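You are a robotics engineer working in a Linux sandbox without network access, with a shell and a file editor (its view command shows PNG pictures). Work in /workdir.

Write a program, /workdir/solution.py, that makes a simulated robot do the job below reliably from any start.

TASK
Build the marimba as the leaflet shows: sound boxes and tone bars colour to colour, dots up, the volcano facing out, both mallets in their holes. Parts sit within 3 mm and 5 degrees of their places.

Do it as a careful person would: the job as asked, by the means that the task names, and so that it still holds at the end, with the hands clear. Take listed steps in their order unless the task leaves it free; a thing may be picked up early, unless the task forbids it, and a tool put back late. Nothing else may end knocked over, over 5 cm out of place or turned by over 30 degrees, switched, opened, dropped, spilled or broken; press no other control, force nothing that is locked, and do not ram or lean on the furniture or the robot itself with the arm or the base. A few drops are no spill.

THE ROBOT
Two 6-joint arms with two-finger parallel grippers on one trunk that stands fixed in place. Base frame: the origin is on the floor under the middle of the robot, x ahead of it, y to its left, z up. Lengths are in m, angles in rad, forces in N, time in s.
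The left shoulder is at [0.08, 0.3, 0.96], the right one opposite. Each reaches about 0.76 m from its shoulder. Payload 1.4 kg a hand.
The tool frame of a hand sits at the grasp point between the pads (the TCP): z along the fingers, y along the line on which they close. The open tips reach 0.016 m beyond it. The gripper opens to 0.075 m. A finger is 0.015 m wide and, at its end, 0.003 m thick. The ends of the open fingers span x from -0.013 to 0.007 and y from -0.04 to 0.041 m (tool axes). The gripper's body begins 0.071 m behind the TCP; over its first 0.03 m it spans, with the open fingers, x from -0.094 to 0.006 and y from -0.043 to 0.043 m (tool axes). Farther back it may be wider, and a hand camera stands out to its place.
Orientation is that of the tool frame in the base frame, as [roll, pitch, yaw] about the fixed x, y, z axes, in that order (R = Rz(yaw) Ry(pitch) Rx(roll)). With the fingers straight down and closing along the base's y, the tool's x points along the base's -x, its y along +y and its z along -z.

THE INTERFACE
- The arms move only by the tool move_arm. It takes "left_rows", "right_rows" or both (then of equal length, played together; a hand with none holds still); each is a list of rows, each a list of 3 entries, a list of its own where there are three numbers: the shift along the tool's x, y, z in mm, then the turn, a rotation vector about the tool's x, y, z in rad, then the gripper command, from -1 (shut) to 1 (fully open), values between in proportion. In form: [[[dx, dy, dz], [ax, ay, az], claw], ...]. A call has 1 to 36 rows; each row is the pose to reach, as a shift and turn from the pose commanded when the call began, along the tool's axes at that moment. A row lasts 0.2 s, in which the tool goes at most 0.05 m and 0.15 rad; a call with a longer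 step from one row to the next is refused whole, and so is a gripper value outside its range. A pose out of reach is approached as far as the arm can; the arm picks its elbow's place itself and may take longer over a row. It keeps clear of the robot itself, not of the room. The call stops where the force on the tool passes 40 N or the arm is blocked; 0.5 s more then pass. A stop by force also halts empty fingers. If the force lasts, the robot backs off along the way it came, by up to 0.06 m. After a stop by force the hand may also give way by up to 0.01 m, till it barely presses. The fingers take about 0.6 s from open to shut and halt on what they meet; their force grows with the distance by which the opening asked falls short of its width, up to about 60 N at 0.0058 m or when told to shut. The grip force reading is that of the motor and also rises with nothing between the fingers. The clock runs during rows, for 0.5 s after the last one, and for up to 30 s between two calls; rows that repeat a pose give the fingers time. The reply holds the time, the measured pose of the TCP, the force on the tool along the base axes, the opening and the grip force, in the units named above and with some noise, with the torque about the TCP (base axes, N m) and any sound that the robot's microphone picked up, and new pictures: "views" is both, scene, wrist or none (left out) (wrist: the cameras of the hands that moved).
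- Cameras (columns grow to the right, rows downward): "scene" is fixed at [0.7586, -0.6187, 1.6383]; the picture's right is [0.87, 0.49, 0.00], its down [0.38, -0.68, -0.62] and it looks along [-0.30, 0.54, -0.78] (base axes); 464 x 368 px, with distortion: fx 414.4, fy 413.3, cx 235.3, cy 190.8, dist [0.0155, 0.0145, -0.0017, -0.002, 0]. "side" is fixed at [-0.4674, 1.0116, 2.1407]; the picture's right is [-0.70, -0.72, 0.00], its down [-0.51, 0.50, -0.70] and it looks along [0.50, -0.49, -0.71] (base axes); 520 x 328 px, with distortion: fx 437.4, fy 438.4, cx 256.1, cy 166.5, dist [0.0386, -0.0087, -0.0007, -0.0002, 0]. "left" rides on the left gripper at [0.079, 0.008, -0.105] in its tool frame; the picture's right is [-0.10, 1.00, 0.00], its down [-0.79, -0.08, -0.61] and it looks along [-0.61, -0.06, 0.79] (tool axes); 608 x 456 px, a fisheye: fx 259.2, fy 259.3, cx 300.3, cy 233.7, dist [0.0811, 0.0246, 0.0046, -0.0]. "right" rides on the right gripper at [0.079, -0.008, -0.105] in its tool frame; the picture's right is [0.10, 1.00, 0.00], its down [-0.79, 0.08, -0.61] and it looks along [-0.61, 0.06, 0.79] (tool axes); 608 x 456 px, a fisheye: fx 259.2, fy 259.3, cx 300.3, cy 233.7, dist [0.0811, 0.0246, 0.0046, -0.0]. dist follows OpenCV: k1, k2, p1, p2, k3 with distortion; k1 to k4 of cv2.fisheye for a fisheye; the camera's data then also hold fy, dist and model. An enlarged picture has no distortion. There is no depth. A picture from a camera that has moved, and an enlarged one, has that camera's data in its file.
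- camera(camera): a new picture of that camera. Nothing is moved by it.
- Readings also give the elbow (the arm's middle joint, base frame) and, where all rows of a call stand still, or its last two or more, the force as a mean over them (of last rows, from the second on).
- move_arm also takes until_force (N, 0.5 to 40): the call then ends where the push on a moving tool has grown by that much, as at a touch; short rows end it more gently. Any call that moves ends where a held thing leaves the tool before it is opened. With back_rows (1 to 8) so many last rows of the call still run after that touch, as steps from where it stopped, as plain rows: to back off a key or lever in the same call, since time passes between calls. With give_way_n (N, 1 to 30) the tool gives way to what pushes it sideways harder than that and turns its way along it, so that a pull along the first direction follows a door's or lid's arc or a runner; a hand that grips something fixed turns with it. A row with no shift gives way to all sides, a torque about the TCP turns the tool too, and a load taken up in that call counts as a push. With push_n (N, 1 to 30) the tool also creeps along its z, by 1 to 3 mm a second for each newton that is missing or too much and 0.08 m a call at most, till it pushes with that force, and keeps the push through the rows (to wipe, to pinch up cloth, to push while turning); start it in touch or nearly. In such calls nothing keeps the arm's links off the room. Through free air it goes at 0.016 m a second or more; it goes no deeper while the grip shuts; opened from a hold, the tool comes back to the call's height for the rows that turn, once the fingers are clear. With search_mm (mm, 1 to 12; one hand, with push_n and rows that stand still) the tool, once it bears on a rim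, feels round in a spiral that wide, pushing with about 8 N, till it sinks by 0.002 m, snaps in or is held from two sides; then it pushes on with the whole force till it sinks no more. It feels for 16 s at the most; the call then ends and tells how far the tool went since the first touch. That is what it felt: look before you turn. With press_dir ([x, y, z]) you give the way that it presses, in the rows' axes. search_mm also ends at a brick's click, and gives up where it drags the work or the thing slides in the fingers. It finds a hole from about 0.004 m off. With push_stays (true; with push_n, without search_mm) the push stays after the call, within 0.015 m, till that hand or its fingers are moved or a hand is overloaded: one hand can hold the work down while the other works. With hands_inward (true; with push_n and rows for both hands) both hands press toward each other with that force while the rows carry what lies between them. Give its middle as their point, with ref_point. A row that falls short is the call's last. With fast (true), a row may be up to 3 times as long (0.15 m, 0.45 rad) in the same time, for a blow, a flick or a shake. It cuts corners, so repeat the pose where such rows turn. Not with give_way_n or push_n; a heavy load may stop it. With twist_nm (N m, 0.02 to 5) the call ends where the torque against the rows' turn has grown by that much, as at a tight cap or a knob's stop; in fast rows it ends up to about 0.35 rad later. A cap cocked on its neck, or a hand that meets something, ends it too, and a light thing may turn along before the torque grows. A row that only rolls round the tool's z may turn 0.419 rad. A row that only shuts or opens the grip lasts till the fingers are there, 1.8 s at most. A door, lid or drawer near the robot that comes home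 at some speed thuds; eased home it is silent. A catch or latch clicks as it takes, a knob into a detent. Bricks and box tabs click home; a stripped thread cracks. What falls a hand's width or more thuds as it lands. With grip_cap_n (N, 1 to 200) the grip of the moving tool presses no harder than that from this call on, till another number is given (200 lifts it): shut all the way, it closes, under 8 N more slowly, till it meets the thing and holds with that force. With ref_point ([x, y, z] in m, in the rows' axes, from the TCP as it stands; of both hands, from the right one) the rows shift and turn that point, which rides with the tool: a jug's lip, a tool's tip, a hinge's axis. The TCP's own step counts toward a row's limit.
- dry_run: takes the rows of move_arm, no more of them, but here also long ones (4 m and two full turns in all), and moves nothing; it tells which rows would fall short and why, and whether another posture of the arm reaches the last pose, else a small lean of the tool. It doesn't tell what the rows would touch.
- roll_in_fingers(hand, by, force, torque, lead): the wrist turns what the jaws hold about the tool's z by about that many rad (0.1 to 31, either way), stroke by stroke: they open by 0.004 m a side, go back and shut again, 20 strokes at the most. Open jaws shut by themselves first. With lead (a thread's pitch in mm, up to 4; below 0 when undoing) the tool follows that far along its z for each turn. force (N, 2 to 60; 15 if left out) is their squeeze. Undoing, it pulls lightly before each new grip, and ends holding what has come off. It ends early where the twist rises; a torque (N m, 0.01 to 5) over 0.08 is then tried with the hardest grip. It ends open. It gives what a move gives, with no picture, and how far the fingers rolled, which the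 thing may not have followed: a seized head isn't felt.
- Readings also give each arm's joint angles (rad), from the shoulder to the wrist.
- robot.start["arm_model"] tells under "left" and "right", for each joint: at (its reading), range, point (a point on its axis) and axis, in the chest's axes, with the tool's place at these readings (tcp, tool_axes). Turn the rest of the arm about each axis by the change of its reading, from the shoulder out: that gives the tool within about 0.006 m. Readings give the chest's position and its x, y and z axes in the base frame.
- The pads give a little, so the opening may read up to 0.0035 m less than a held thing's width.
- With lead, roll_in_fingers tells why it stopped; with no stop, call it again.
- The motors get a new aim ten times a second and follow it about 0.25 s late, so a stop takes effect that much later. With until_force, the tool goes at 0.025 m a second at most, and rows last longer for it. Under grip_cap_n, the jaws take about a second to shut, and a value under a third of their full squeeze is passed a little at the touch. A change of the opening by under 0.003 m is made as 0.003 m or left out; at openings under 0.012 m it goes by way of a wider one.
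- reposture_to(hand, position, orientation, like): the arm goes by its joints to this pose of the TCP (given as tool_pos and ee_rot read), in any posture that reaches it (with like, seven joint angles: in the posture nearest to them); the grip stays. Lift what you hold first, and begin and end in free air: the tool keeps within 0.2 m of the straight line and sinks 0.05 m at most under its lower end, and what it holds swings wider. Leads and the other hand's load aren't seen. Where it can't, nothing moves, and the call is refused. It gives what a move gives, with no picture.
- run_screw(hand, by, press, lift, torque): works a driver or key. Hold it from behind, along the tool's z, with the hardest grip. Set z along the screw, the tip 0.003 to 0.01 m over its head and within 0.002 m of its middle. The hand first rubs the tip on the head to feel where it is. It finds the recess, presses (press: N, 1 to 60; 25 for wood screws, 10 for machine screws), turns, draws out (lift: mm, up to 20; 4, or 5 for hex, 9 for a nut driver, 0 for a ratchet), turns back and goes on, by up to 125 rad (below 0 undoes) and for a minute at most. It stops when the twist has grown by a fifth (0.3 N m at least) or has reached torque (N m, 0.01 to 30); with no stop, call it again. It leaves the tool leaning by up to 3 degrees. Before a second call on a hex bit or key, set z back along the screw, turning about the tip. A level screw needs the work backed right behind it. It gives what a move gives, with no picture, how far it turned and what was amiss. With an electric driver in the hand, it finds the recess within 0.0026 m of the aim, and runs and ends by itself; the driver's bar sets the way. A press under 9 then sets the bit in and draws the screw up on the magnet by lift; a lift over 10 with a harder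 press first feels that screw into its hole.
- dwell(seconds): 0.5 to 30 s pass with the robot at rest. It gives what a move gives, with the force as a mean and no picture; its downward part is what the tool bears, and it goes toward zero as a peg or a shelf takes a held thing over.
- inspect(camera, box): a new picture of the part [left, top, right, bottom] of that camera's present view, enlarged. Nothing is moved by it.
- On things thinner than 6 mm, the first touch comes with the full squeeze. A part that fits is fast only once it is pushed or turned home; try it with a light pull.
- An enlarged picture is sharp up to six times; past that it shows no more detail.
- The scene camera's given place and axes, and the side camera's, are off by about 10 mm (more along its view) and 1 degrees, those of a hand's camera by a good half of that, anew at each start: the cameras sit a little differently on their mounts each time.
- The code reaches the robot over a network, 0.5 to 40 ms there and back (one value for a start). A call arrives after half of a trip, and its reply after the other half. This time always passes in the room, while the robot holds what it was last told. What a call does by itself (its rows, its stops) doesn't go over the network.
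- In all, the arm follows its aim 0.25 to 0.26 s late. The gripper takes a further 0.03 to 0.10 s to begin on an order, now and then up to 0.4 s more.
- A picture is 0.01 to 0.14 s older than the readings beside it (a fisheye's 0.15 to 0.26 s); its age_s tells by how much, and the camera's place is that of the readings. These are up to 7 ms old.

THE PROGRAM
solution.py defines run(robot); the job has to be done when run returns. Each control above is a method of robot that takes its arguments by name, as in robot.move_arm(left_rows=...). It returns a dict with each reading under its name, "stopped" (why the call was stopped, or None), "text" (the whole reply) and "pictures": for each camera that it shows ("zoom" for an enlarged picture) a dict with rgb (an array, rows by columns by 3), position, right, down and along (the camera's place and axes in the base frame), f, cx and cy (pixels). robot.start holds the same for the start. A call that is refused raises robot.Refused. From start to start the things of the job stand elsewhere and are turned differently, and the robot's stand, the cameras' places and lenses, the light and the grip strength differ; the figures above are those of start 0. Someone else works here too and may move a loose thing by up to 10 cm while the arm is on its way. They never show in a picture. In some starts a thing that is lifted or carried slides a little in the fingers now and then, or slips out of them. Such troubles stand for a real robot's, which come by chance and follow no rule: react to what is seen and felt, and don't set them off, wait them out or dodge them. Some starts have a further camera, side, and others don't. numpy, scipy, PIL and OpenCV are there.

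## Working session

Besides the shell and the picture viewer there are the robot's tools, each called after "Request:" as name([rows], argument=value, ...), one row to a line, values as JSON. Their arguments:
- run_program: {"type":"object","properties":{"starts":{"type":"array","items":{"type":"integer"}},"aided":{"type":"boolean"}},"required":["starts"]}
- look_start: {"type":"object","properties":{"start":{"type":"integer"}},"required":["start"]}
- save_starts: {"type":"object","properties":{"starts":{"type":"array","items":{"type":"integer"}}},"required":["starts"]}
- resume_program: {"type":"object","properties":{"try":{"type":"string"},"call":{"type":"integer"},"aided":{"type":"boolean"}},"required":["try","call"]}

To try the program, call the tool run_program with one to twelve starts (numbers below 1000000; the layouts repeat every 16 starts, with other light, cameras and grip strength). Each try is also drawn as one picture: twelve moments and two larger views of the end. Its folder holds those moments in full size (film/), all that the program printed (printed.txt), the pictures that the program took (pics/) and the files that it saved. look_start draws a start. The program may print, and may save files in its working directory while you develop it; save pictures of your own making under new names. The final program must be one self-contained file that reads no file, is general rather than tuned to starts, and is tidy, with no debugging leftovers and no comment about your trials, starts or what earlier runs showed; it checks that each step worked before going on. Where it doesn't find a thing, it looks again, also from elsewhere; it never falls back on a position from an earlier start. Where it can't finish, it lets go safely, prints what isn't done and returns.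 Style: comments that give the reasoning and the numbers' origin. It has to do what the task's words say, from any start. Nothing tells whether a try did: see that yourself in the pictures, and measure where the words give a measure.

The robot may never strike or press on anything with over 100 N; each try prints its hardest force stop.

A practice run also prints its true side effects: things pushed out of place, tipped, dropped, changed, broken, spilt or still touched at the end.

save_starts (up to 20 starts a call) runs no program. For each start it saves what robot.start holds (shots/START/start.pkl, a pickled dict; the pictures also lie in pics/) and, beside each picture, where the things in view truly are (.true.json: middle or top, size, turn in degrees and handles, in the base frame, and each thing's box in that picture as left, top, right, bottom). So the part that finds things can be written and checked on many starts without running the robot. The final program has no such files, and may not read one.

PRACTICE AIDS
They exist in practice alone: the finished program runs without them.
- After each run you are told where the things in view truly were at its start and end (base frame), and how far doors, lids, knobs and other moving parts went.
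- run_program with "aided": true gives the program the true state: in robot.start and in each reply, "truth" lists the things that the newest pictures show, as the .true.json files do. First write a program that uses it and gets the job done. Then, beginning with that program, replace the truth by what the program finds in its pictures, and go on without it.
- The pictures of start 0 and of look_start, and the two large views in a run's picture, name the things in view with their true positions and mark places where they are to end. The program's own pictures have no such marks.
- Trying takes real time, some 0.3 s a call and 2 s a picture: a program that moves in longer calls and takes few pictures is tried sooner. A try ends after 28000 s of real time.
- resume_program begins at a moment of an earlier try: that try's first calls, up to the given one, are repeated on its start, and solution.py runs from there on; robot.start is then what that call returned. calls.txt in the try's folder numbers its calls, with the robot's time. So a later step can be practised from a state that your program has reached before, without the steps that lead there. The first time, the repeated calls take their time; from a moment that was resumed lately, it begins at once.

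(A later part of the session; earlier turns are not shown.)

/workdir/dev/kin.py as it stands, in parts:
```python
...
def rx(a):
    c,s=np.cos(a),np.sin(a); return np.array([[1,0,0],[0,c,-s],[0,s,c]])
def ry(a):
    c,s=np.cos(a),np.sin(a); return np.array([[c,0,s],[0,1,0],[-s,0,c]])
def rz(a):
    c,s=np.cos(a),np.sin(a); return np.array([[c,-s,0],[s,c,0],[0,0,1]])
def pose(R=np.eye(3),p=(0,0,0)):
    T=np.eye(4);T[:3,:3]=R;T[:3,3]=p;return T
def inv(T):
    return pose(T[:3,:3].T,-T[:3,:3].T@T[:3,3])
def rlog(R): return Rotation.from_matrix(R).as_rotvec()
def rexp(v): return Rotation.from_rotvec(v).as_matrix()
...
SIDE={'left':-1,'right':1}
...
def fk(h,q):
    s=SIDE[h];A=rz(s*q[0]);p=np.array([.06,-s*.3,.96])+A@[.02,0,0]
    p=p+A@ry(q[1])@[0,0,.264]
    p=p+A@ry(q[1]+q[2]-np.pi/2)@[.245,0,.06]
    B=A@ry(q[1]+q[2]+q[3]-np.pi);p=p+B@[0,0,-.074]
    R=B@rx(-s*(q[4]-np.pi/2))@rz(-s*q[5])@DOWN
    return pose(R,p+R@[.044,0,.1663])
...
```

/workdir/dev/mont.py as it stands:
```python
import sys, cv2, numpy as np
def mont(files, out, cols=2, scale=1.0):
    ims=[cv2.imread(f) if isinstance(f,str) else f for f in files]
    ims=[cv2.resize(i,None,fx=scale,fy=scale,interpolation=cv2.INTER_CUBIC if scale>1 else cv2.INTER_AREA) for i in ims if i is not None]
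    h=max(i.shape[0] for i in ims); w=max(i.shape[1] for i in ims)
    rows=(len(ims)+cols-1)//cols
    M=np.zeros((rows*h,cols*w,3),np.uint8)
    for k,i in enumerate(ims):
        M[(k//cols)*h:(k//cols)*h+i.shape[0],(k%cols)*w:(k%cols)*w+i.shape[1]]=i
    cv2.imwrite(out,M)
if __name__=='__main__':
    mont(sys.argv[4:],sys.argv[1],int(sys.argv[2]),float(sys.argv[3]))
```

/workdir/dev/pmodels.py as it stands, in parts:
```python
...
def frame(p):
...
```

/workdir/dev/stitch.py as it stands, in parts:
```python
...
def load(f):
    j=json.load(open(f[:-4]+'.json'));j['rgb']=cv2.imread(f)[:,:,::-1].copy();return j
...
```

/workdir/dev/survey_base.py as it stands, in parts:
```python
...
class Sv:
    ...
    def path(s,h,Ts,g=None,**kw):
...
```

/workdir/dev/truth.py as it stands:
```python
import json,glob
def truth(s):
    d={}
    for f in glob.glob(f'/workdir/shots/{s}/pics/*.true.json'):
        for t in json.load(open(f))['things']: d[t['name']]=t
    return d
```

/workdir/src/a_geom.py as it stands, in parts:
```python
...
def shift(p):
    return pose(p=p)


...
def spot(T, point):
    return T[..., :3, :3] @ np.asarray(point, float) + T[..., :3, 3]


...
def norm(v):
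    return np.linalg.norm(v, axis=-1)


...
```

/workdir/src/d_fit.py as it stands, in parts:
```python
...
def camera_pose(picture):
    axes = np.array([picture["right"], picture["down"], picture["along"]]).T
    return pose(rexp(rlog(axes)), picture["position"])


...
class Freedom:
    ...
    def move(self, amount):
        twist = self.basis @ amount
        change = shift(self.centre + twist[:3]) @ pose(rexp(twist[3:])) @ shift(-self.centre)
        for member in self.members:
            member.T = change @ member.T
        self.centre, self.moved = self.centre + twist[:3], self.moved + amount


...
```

```bash
cd /workdir
python - <<'E'
import sys;sys.path.insert(0,'dev')
from lib import *
ims=[]
for s,h in((9,'right'),(13,'left')):
    log=pickle.load(open(f'runs/006_start{s}/log.pkl','rb'))
    z=[e for e in log if e['tag']=='fingzoom_'+h];f=[e for e in log if e['tag']=='fing_'+h]
    g=lambda a:((a[:,:,::-1]/255.)**.6*255).astype(np.uint8)
    p=z[0]['pics']['zoom'];print(p['f'],p['cx'],p['cy'],p.get('age_s'))
    ims.append(np.hstack([g(z[0]['pics']['zoom']['rgb']),g(z[2]['pics']['zoom']['rgb']),np.pad(g(f[0]['pics'][h]['rgb']),((76,76),(0,0),(0,0)))]))
cv2.imwrite('v/a.png',np.vstack(ims))
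E
```

```text
599.8 304.8 286.9 0.233
599.8 304.8 286.9 0.192
```

View /workdir/v/a.png

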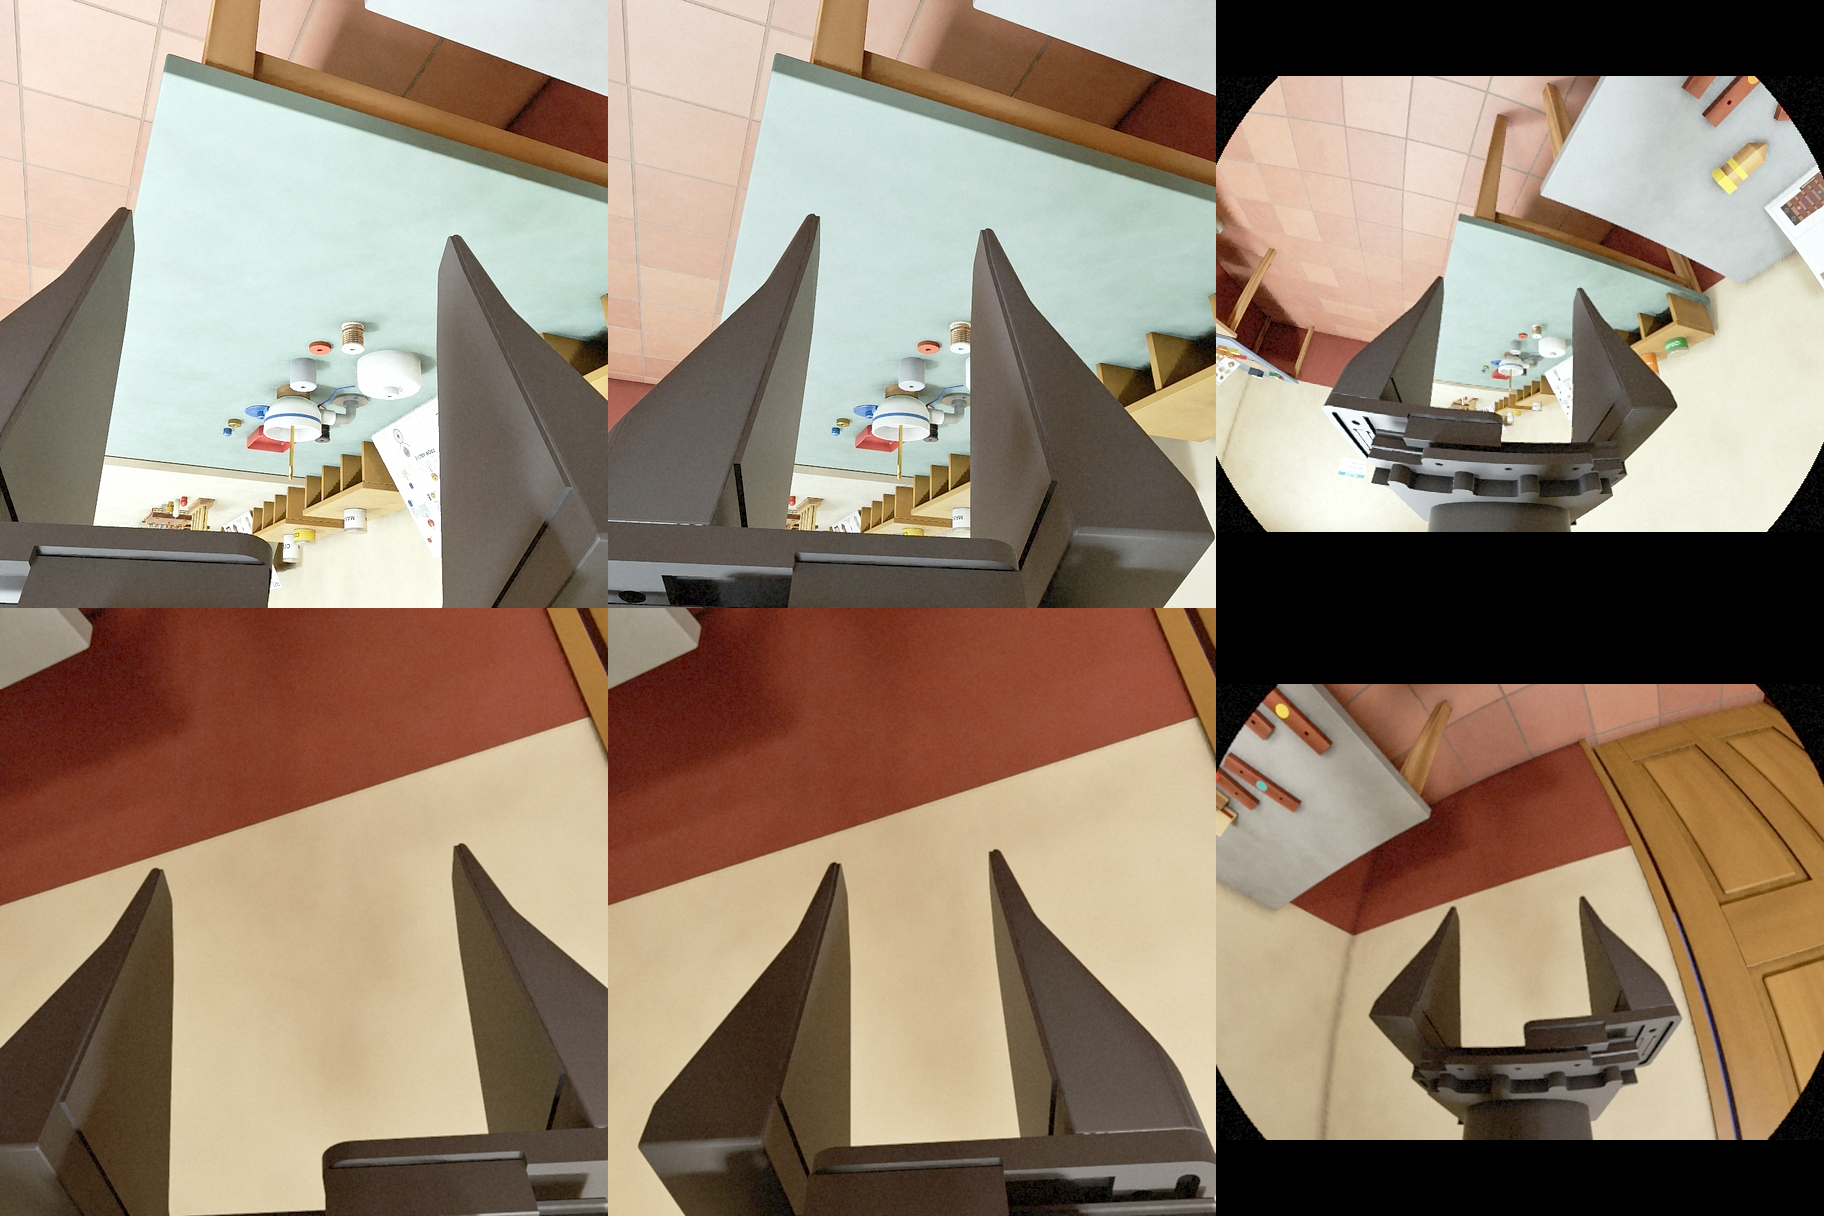

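```bash
cd /workdir && cat > src/e_arm.py <<'E'
# ======================================================================================
# The arms: kinematics, a model of their errors, and moves that allow for joint friction
# ======================================================================================

# Link lengths and joint ranges (less a reserve for the friction allowance) from the robot's arm_model.
UPPER_ARM, FOREARM, ELBOW_KINK = 0.264, np.hypot(0.245, 0.06), np.arctan2(0.06, 0.245)
WRIST_LINK, WRIST_TO_TCP = 0.074, np.array([0.044, 0, 0.1663])
FINGERS_DOWN = np.diag([-1.0, 1.0, -1.0])
LOWEST = np.array([-1.7, -1.45, 0.46, -1.49, 0.09, -2.01])
HIGHEST = np.array([1.7, 1.98, 2.75, 1.49, 3.05, 2.01])
FULL_OPENING = 0.075

# How far each joint stays behind its aim (friction over stiffness), and each link behind its motor.
FRICTION = np.array([0.0065, 0.019, 0.019, 0.023, 0.017, 0.014])
BACKLASH = np.array([0.003, 0.001, 0.0008, 0.0012, 0.002, 0.0028])

# The unknowns of an arm and their spread: the pose of its base, the joints' zeros, their sag
# per N m, the backlash, the camera's seat, and a remainder that changes as the joints move.
BASE, ZERO, SAG, LASH, SEAT, REST = (slice(k, k + 6) for k in range(0, 36, 6))
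ERROR_SPREAD = np.concatenate([[0.012, 0.012, 0.004, 0.012, 0.016, 0.015], [0.02, 0.015, 0.015, 0.03, 0.025, 0.03],
                               [1e-6, 0.002, 0.002, 0.008, 0.008, 0.008], [0.0007] * 6,
                               [0.004, 0.004, 0.011, 0.008, 0.008, 0.008], [0.0008] * 3 + [0.0015] * 3])


def chain(side, q):
    """A point on each joint's axis, the axes and the tool's pose. side: 1 right, -1 left."""
    q = np.asarray(q, float)
    pan = rz(side * q[..., 0])
    foot = np.broadcast_to([0.06, -0.3 * side, 0.96], q.shape[:-1] + (3,))
    shoulder = foot + 0.02 * pan[..., 0]
    elbow = shoulder + UPPER_ARM * (pan @ ry(q[..., 1]))[..., 2]
    wrist = elbow + FOREARM * (pan @ ry(q[..., 1] + q[..., 2] - ELBOW_KINK))[..., 2]
    link = pan @ ry(q[..., 1:4].sum(-1) - np.pi)
    knuckle = wrist - WRIST_LINK * link[..., 2]
    R = link @ rx(side * (np.pi / 2 - q[..., 4])) @ rz(-side * q[..., 5]) @ FINGERS_DOWN
    axes = [side * pan[..., 2], pan[..., 1], pan[..., 1], pan[..., 1], -side * link[..., 0], side * R[..., 2]]
    return (np.stack([foot, shoulder, elbow, wrist, knuckle, knuckle], -2), np.stack(axes, -2),
            pose(R, knuckle + R @ WRIST_TO_TCP))


def joints_for(side, T):
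    """The joint angles for tool poses, elbow up. Out of reach the elbow comes out straight."""
    R = T[..., :3, :3]
    knuckle = T[..., :3, 3] - R @ WRIST_TO_TCP - [0.06, -0.3 * side, 0.96]
    pan = np.arctan2(knuckle[..., 1], knuckle[..., 0])
    M = rz(-pan) @ R @ FINGERS_DOWN
    pitch = np.arctan2(M[..., 0, 2], M[..., 2, 2])
    out = norm(knuckle[..., :2]) - 0.02 + WRIST_LINK * np.sin(pitch)
    high = knuckle[..., 2] + WRIST_LINK * np.cos(pitch)
    bend = np.arccos(np.clip((out ** 2 + high ** 2 - UPPER_ARM ** 2 - FOREARM ** 2) / (2 * UPPER_ARM * FOREARM), -1, 1))
    lean = np.arctan2(out, high) - np.arctan2(FOREARM * np.sin(bend), UPPER_ARM + FOREARM * np.cos(bend))
    return np.stack([side * pan, lean, bend + ELBOW_KINK, pitch + np.pi - lean - bend - ELBOW_KINK,
                     np.pi / 2 + side * np.arcsin(np.clip(M[..., 1, 2], -1, 1)),
                     -side * np.arctan2(M[..., 1, 0], M[..., 1, 1])], -1)


def weight_on_joints(side, q):
    """Torques of gravity (N m), for rough link masses: they only scale the sag."""
    points, axes, tool = chain(side, q)
    centres = np.concatenate([(points[..., 1:5, :] + points[..., 2:, :]) / 2,
                              spot(tool, (-0.035, 0, -0.1))[..., None, :]], -2)
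    pulls = np.array([12.8, 9.8, 4.4, 3.9, 6.9]) * (np.arange(5) >= np.arange(6)[:, None] - 1)
    levers = pulls @ centres - pulls.sum(1)[:, None] * points
    return (np.cross(levers, -UP) * axes).sum(-1)


def twist_pose(twist):
    return pose(rexp(twist[3:]), twist[:3])


def twist_between(A, B):
    """Shift and turn, in the base's axes, that take pose A to pose B."""
    return np.concatenate([B[:3, 3] - A[:3, 3], rlog(B[:3, :3] @ A[:3, :3].T)])


def read_pose(reply, name):
    return pose(Rotation.from_euler("xyz", reply[name + "_ee_rot"]).as_matrix(), reply[name + "_tool_pos"])


class Setback(Exception):
    """A step didn't go as planned; the message says how."""


class Arm:
    """Joint angles called q are those that the links truly have; `motors` are those read."""

    def __init__(self, robot, name):
        self.robot, self.name, self.side = robot, name, 1 if name == "right" else -1
        self.errors, self.doubt = np.zeros(36), np.diag(ERROR_SPREAD ** 2)
        self.errors[LASH] = BACKLASH
        self.mount = inv(read_pose(robot.start, name)) @ camera_pose(robot.start["pictures"][name])
        self.lash, self.push, self.motors = np.zeros(6), np.zeros(6), None
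        self.read(robot.start)
        self.aim, self.opening = self.motors.copy(), self.width
        self.held, self.hold = None, None

    def read(self, reply):
        """The angles come rounded to 0.001 rad; the finer reading of the TCP's place refines them."""
        motors = np.array(reply[self.name + "_joint angles"])[[0, 1, 3, 4, 5, 6]]
        points, axes, tool = chain(self.side, motors)
        slope = np.cross(axes, tool[:3, 3] - points)
        motors += slope @ np.linalg.solve(slope.T @ slope + 0.03 * np.eye(3), reply[self.name + "_tool_pos"] - tool[:3, 3])
        if self.motors is not None:
            self.lash = np.clip(self.lash + (motors - self.motors) / BACKLASH, -1, 1)
        self.motors, self.width = motors, reply[self.name + "_width"]

    # ---- where the links truly are

    def base(self, errors):
        foot = shift((0.06, -0.3 * self.side, 0.96))
        return foot @ twist_pose(errors[BASE]) @ inv(foot)

    def give(self, q, lash, errors):
        return errors[ZERO] + errors[REST] + errors[SAG] * weight_on_joints(self.side, q) - errors[LASH] * lash

    def camera_for(self, motors, lash, errors):
        tool = self.base(errors) @ chain(self.side, motors + self.give(motors, lash, errors))[2]
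        return tool @ self.mount @ twist_pose(errors[SEAT])

    @property
    def q(self):
        return self.motors + self.give(self.motors, self.lash, self.errors)

    @property
    def tool(self):
        return self.tool_at(self.q)

    @property
    def lens(self):
        """The camera's pose in the tool's frame."""
        return self.mount @ twist_pose(self.errors[SEAT])

    def tool_at(self, q):
        return self.base(self.errors) @ chain(self.side, q)[2]

    def solve(self, T):
        """Joint angles for true tool poses, and how far (rad) they keep inside the joints' ranges."""
        q = joints_for(self.side, inv(self.base(self.errors)) @ T)
        motors = q - self.errors[ZERO]
        return q, np.minimum(np.minimum(motors - LOWEST, HIGHEST - motors).min(-1), q[..., 2] - LOWEST[2])

    # ---- moving

    def send(self, aims, opening=None, **options):
        """Play the motors' aims as rows, split where a row or a call would be too long."""
        self.opening = self.opening if opening is None else float(np.clip(opening, 0, FULL_OPENING))
        poses, last = [], self.aim
        for aim in aims:
            far, turn = gap(*chain(self.side, [last, aim])[2])
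            parts = int(max(far / 0.044, turn / 0.135)) + 1
            poses += [last + (aim - last) * (k + 1) / parts for k in range(parts)]
            last = aim
        while poses:
            steps = inv(chain(self.side, self.aim)[2]) @ chain(self.side, poses[:36])[2]
            turns = rlog(steps[:, :3, :3])
            count = int(np.argmax(np.append(norm(turns) > 2.9, True)))
            rows = [[(step[:3, 3] / MM).tolist(), turn.tolist(), 2 * self.opening / FULL_OPENING - 1]
                    for step, turn in zip(steps[:count], turns)]
            reply = self.robot.move_arm(**{self.name + "_rows": rows}, **options)
            self.aim, poses = poses[count - 1], poses[count:]
            self.read(reply)
            if reply["stopped"]:
                raise Setback(f"the {self.name} arm was stopped: {reply['stopped']}")
        return reply

    def aim_for(self, q, push, share):
        return q - self.give(q, np.sign(push), self.errors) + share * FRICTION * push

    def follow(self, path, opening=None, rest=1, **options):
        """Go through the joint angles of path, one a row. Each motor is aimed beyond its goal by most
        of its friction, the way it is going, so that it arrives just short and needn't turn back."""
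        aims, last, aim = [], self.q, self.aim
        travel = np.zeros(6)
        for q in path:
            moving = np.abs(q - last) > 0.0008
            way = np.where(moving, np.sign(q - last), self.push)
            travel = np.where(way == self.push, travel, 0) + np.where(moving, q - last, 0)
            aim = np.where(moving, self.aim_for(q, way, 0.85), aim)
            self.push, last = way, np.where(moving, q, last)
            aims.append(aim)
        reply = self.send(aims + [aim] * rest, opening, **options)
        self.lash = np.where(np.abs(travel) > 0.02, self.push, self.lash)
        return reply

    def settle(self, q, within=0.0005, tries=4):
        """Nudge the joints that are off until the TCP is within that distance of its goal."""
        goal = self.tool_at(q)
        for _ in range(tries):
            far, turn = gap(self.tool, goal)
            if far < within and turn < 12 * within:
                break
            miss = q - self.q
            points, axes, tool = chain(self.side, q)
            off = np.abs(miss) * np.maximum(norm(np.cross(axes, tool[:3, 3] - points)), 0.1) > within / 2
            way = np.where(off, np.sign(miss), self.push)
            onward = self.aim + miss + self.errors[LASH] * (way - self.lash)
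            aim = np.where(way == self.push, onward, self.aim_for(q, way, 0.75))
            self.push = way
            self.send([np.where(off, aim, self.aim)] * 2)
        return gap(self.tool, goal)[0]
E
cat > dev/build.py <<'E'
import sys,glob,os
# usage: build.py LETTERS [extra files]
parts=[open(f).read().rstrip() for f in sorted(glob.glob('/workdir/src/*.py')) if sys.argv[1]=='all' or os.path.basename(f)[0] in sys.argv[1]]
parts+=[open(f).read().rstrip() for f in sys.argv[2:]]
open('/workdir/solution.py','w').write('\n\n\n'.join(parts)+'\n')
E
cat > dev/x1.py <<'E'
import pickle,time
class Spy:
    def __init__(s,robot): s.r=robot;s.log=[];s.start=robot.start;s.Refused=robot.Refused
    def __getattr__(s,n):
        def call(**kw):
            t=time.time();r=getattr(s.r,n)(**kw);s.log.append((n,kw,{k:v for k,v in r.items() if k!='pictures'},time.time()-t));return r
        return call
def glide(a,q,**kw):
    q0=a.q;n=int(np.abs(q-q0).max()/.1)+1;return a.follow([q0+(q-q0)*(k+1)/n for k in range(n)],**kw)
def run(robot):
    np.set_printoptions(precision=1,suppress=True,linewidth=170)
    robot=Spy(robot);L,R=Arm(robot,'left'),Arm(robot,'right');rng=np.random.default_rng(0);t0=time.time()
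    for a in (L,R): glide(a,np.array([-.3,0,1.4,1.4,1.57,0]))
    for a,q0 in((R,[.4,.6,1.0,1.2,1.57,0]),(R,[.3,.1,1.6,1.2,1.3,1.]),(L,[.2,.9,.6,1.1,1.7,-1.5])):
        q0=np.array(q0);glide(a,q0);T0=a.tool_at(q0);print('big',(q0-a.q)*1000)
        for k in range(8):
            T=shift(rng.normal(size=3)*(.002 if k<5 else .01))@T0;q=a.solve(T)[0]
            print('step',(q-a.q)*1000);glide(a,q)
            for i in range(5):
                print('   ',(q-a.q)*1000,round(gap(a.tool,T)[0]*1000,2),'lag',(a.aim-a.motors)*1000)
                if gap(a.tool,T)[0]<.0004: break
                a.settle(q,.0004,1)
        m=a.motors.copy();a.read(robot.dwell(seconds=5));print('creep',(a.motors-m)*1000)
        glide(a,np.array([-.3,0,1.4,1.4,1.57,0]))
    # proximity
    TL=pose(rx(-.8)@rz(np.pi/2)@FINGERS_DOWN,(.38,.02,1.08))
    glide(L,L.solve(TL)[0],opening=.03);print(L.solve(TL))
    for roll in (np.pi/2,0):
      for d in(.12,.06,.04,.03,.02,.01,0,-.01):
        TR=pose(rx(.8)@rz(-roll)@FINGERS_DOWN,(.38,.02-d,1.08))
        if d<=.02 and roll: break
        q,m=R.solve(TR)
        try: r=glide(R,q,opening=.075,views='scene' if d in(.03,-.01) else 'none')
        except Setback as e: print(e);break
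        print(roll,d,m,(R.tool[:3,3]-TR[:3,3])*1000,r['text'].split('\n')[-1][-150:],len(r['text']))
      glide(R,R.solve(shift((0,-.12,0))@R.tool)[0])
    pickle.dump(robot.log,open('log.pkl','wb'))
    print('\n'*20,len(robot.log),time.time()-t0,r['t'])
E
python - <<'E'
import sys;sys.path.insert(0,'/workdir/dev')
from lib import *
import kin
q=np.array([.3,.4,1.2,.8,1.3,.5])
for h,s in kin.SIDE.items():
    print(np.abs(chain(s,q)[2]-kin.fk(h,q)).max(),joints_for(s,chain(s,[q,q])[2]),weight_on_joints(s,q))
    T=pose(rx(.8*s)@rz(-s*np.pi/2)@FINGERS_DOWN,(.38,.02,1.08));print(joints_for(s,T))
E
python dev/build.py abde dev/x1.py
```

```text
0.0 [[0.3 0.4 1.2 0.8 1.3 0.5]
 [0.3 0.4 1.2 0.8 1.3 0.5]] [ 0.    9.09  5.86  0.9   0.11 -0.03]
[0.39 0.18 1.58 1.01 0.84 2.1 ]
0.0 [[0.3 0.4 1.2 0.8 1.3 0.5]
 [0.3 0.4 1.2 0.8 1.3 0.5]] [ 0.    9.09  5.86  0.9   0.11 -0.03]
[0.49 0.22 1.53 0.93 0.88 2.22]
```

```bash
cd /workdir && sed -i 's/rx(-.8)@rz(np.pi\/2)@FINGERS_DOWN/rx(-.8)@rz(-np.pi\/2)@FINGERS_DOWN/; s/rx(.8)@rz(-roll)/rx(.8)@rz(roll)/' dev/x1.py && python - <<'E'
import sys;sys.path.insert(0,'/workdir/dev')
from lib import *
print(joints_for(-1,pose(rx(-.8)@rz(-np.pi/2)@FINGERS_DOWN,(.38,.02,1.08))),joints_for(1,pose(rx(.8)@rz(np.pi/2)@FINGERS_DOWN,(.38,.02,1.08))),joints_for(1,pose(rx(.8)@FINGERS_DOWN,(.38,-.1,1.08))))
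E
python dev/build.py abde dev/x1.py
```

```text
[ 0.54  0.31  1.18  1.17  0.91 -0.86] [ 0.63  0.39  1.07  1.14  0.95 -0.77] [0.22 0.36 1.21 1.35 0.79 0.31]
```

Request:
run_program(starts=[10])

```text
start 10: the program ran to its end; ended at 201 s after 167 calls; force stops 0; side effects: none; picture: runs/007_start10/film.png
truly, at the start (base frame, m): marimba frame middle [0.536, 0.009, 0.82], turned -90.0 degrees; red sound box middle [0.379, 0.189, 0.773], turned 173.0 degrees; red dotted tone bar middle [0.537, 0.414, 0.746], turned 1.0 degrees; orange sound box middle [0.325, 0.085, 0.804], turned -90.0 degrees; orange dotted tone bar middle [0.461, -0.338, 0.746], turned 159.0 degrees; yellow sound box middle [0.397, -0.029, 0.754], turned 77.0 degrees; yellow dotted tone bar middle [0.292, 0.409, 0.746], turned 1.0 degrees; green sound box middle [0.391, 0.291, 0.754], turned -61.0 degrees; green dotted tone bar middle [0.373, -0.336, 0.746], turned 4.0 degrees; teal sound box middle [0.248, 0.049, 0.754], turned 87.0 degrees; teal dotted tone bar middle [0.485, 0.362, 0.746], turned 176.0 degrees; blue sound box middle [0.254, -0.137, 0.754], turned -107.0 degrees; blue dotted tone bar middle [0.597, -0.323, 0.746], turned 171.0 degrees; purple sound box middle [0.266, 0.218, 0.754], turned -91.0 degrees; purple dotted tone bar middle [0.301, -0.411, 0.746], turned 162.0 degrees; pink sound box middle [0.389, -0.101, 0.767], turned 17.0 degrees
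truly, at the end (base frame, m): marimba frame middle [0.536, 0.009, 0.82], turned -90.0 degrees; red sound box middle [0.379, 0.189, 0.773], turned 173.0 degrees; red dotted tone bar middle [0.537, 0.414, 0.746], turned 1.0 degrees; orange sound box middle [0.325, 0.085, 0.804], turned -90.0 degrees; orange dotted tone bar middle [0.461, -0.338, 0.746], turned 159.0 degrees; yellow sound box middle [0.397, -0.029, 0.754], turned 77.0 degrees; yellow dotted tone bar middle [0.292, 0.409, 0.746], turned 1.0 degrees; green sound box middle [0.391, 0.291, 0.754], turned -61.0 degrees; green dotted tone bar middle [0.373, -0.336, 0.746], turned 4.0 degrees; teal sound box middle [0.248, 0.049, 0.754], turned 87.0 degrees; teal dotted tone bar middle [0.485, 0.362, 0.746], turned 176.0 degrees; blue sound box middle [0.254, -0.137, 0.754], turned -107.0 degrees; blue dotted tone bar middle [0.597, -0.323, 0.746], turned 171.0 degrees; purple sound box middle [0.266, 0.218, 0.754], turned -91.0 degrees; purple dotted tone bar middle [0.301, -0.411, 0.746], turned 162.0 degrees; pink sound box middle [0.389, -0.101, 0.767], turned 17.0 degrees
47.6 -14.4 -14.4]
    [  0.2  46.3 -87.1  44.    0.8  -0.6] 6.09 lag [  -7.4   93.  -156.6   94.   -13.6  -15. ]
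    [   0.4   41.1 -187.4   61.8    0.8   -0.6] 38.77 lag [  -7.3  134.  -345.5  158.2  -14.6  -15.1]
    [   0.4  187.7 -330.4  175.     1.1   -0.6] 14.88 lag [   5.5  323.7 -677.5  335.6  -13.4  -15. ]
    [   0.2  297.8 -672.4  325.     1.2    1.4] 49.09 lag [    5.7   623.4 -1351.6   663.1   -13.3   -13. ]
step [  39.3  326.3 -722.4  409.5   21.3   35.1]
    [  2.9  23.  -27.7  21.8   3.1   3.9] 5.08 lag [  8.5  39.2 -43.8  41.4  17.6  15.8]
    [-1.   1.8  1.6 -1.9 -3.2 -1.3] 1.53 lag [  7.5  41.  -42.2  39.5  14.4  14.5]
    [ -0.9 -17.7   5.7  -4.6  -3.2  -3.4] 7.96 lag [ -5.8  23.3  21.6 -24.3 -17.6  12.3]
    [ -0.6 -17.5 -22.1   4.6   2.   -3.4] 17.24 lag [ -6.5 -31.8  -0.5 -19.7 -15.6 -15.4]
    [  0.4  -5.7 -12.5   4.6   2.   -1.8] 7.28 lag [ -6.  -37.5 -26.7  22.6  17.1 -17.2]
creep [ 0.8 -3.   0.9  0.6  0.7  0.1]
(array([ 0.5,  0.3,  1.2,  1.2,  0.9, -0.9]), np.float64(0.3182522510617587))
1.5707963267948966 0.12 0.16518521473187997 [ 0.2 -1.3 -0.7] chest axes: [[1.0, 0.0, 0.0], [0.0, 1.0, 0.0], [0.0, 0.0, 1.0]] 744
1.5707963267948966 0.06 0.2898809705891756 [-1.2  1.  -0.2] chest axes: [[1.0, 0.0, 0.0], [0.0, 1.0, 0.0], [0.0, 0.0, 1.0]] 751
1.5707963267948966 0.04 0.3182522510617587 [  2.2 -11.8   1.3] chest axes: [[1.0, 0.0, 0.0], [0.0, 1.0, 0.0], [0.0, 0.0, 1.0]] 753
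1.5707963267948966 0.03 0.3297736722857505 [  3.5 -16.1   1.2] chest axes: [[1.0, 0.0, 0.0], [0.0, 1.0, 0.0], [0.0, 0.0, 1.0]] 752
0 0.12 0.13605114774513116 [-0.5 -0.9 -0.7] chest axes: [[1.0, 0.0, 0.0], [0.0, 1.0, 0.0], [0.0, 0.0, 1.0]] 747
0 0.06 0.27148329532646787 [-1.7 -0.3  0.9] chest axes: [[1.0, 0.0, 0.0], [0.0, 1.0, 0.0], [0.0, 0.0, 1.0]] 748
0 0.04 0.30531198666651616 [-1.6 -0.8  0.6] chest axes: [[1.0, 0.0, 0.0], [0.0, 1.0, 0.0], [0.0, 0.0, 1.0]] 747
0 0.03 0.3198418723113374 [ 0.9 -7.3  1. ] chest axes: [[1.0, 0.0, 0.0], [0.0, 1.0, 0.0], [0.0, 0.0, 1.0]] 745
0 0.02 0.3327021473100886 [  0.9 -12.8   0.2] chest axes: [[1.0, 0.0, 0.0], [0.0, 1.0, 0.0], [0.0, 0.0, 1.0]] 743
0 0.01 0.3438255681985327 [  2.9 -17.8  -1.1] chest axes: [[1.0, 0.0, 0.0], [0.0, 1.0, 0.0], [0.0, 0.0, 1.0]] 746
0 0 0.3531347641582123 [  4.7 -21.9  -2.4] chest axes: [[1.0, 0.0, 0.0], [0.0, 1.0, 0.0], [0.0, 0.0, 1.0]] 748
0 -0.01 0.3605373437851045 [  5.8 -26.3  -3. ] chest axes: [[1.0, 0.0, 0.0], [0.0, 1.0, 0.0], [0.0, 0.0, 1.0]] 751




















 167 162.20710730552673 199.7
```

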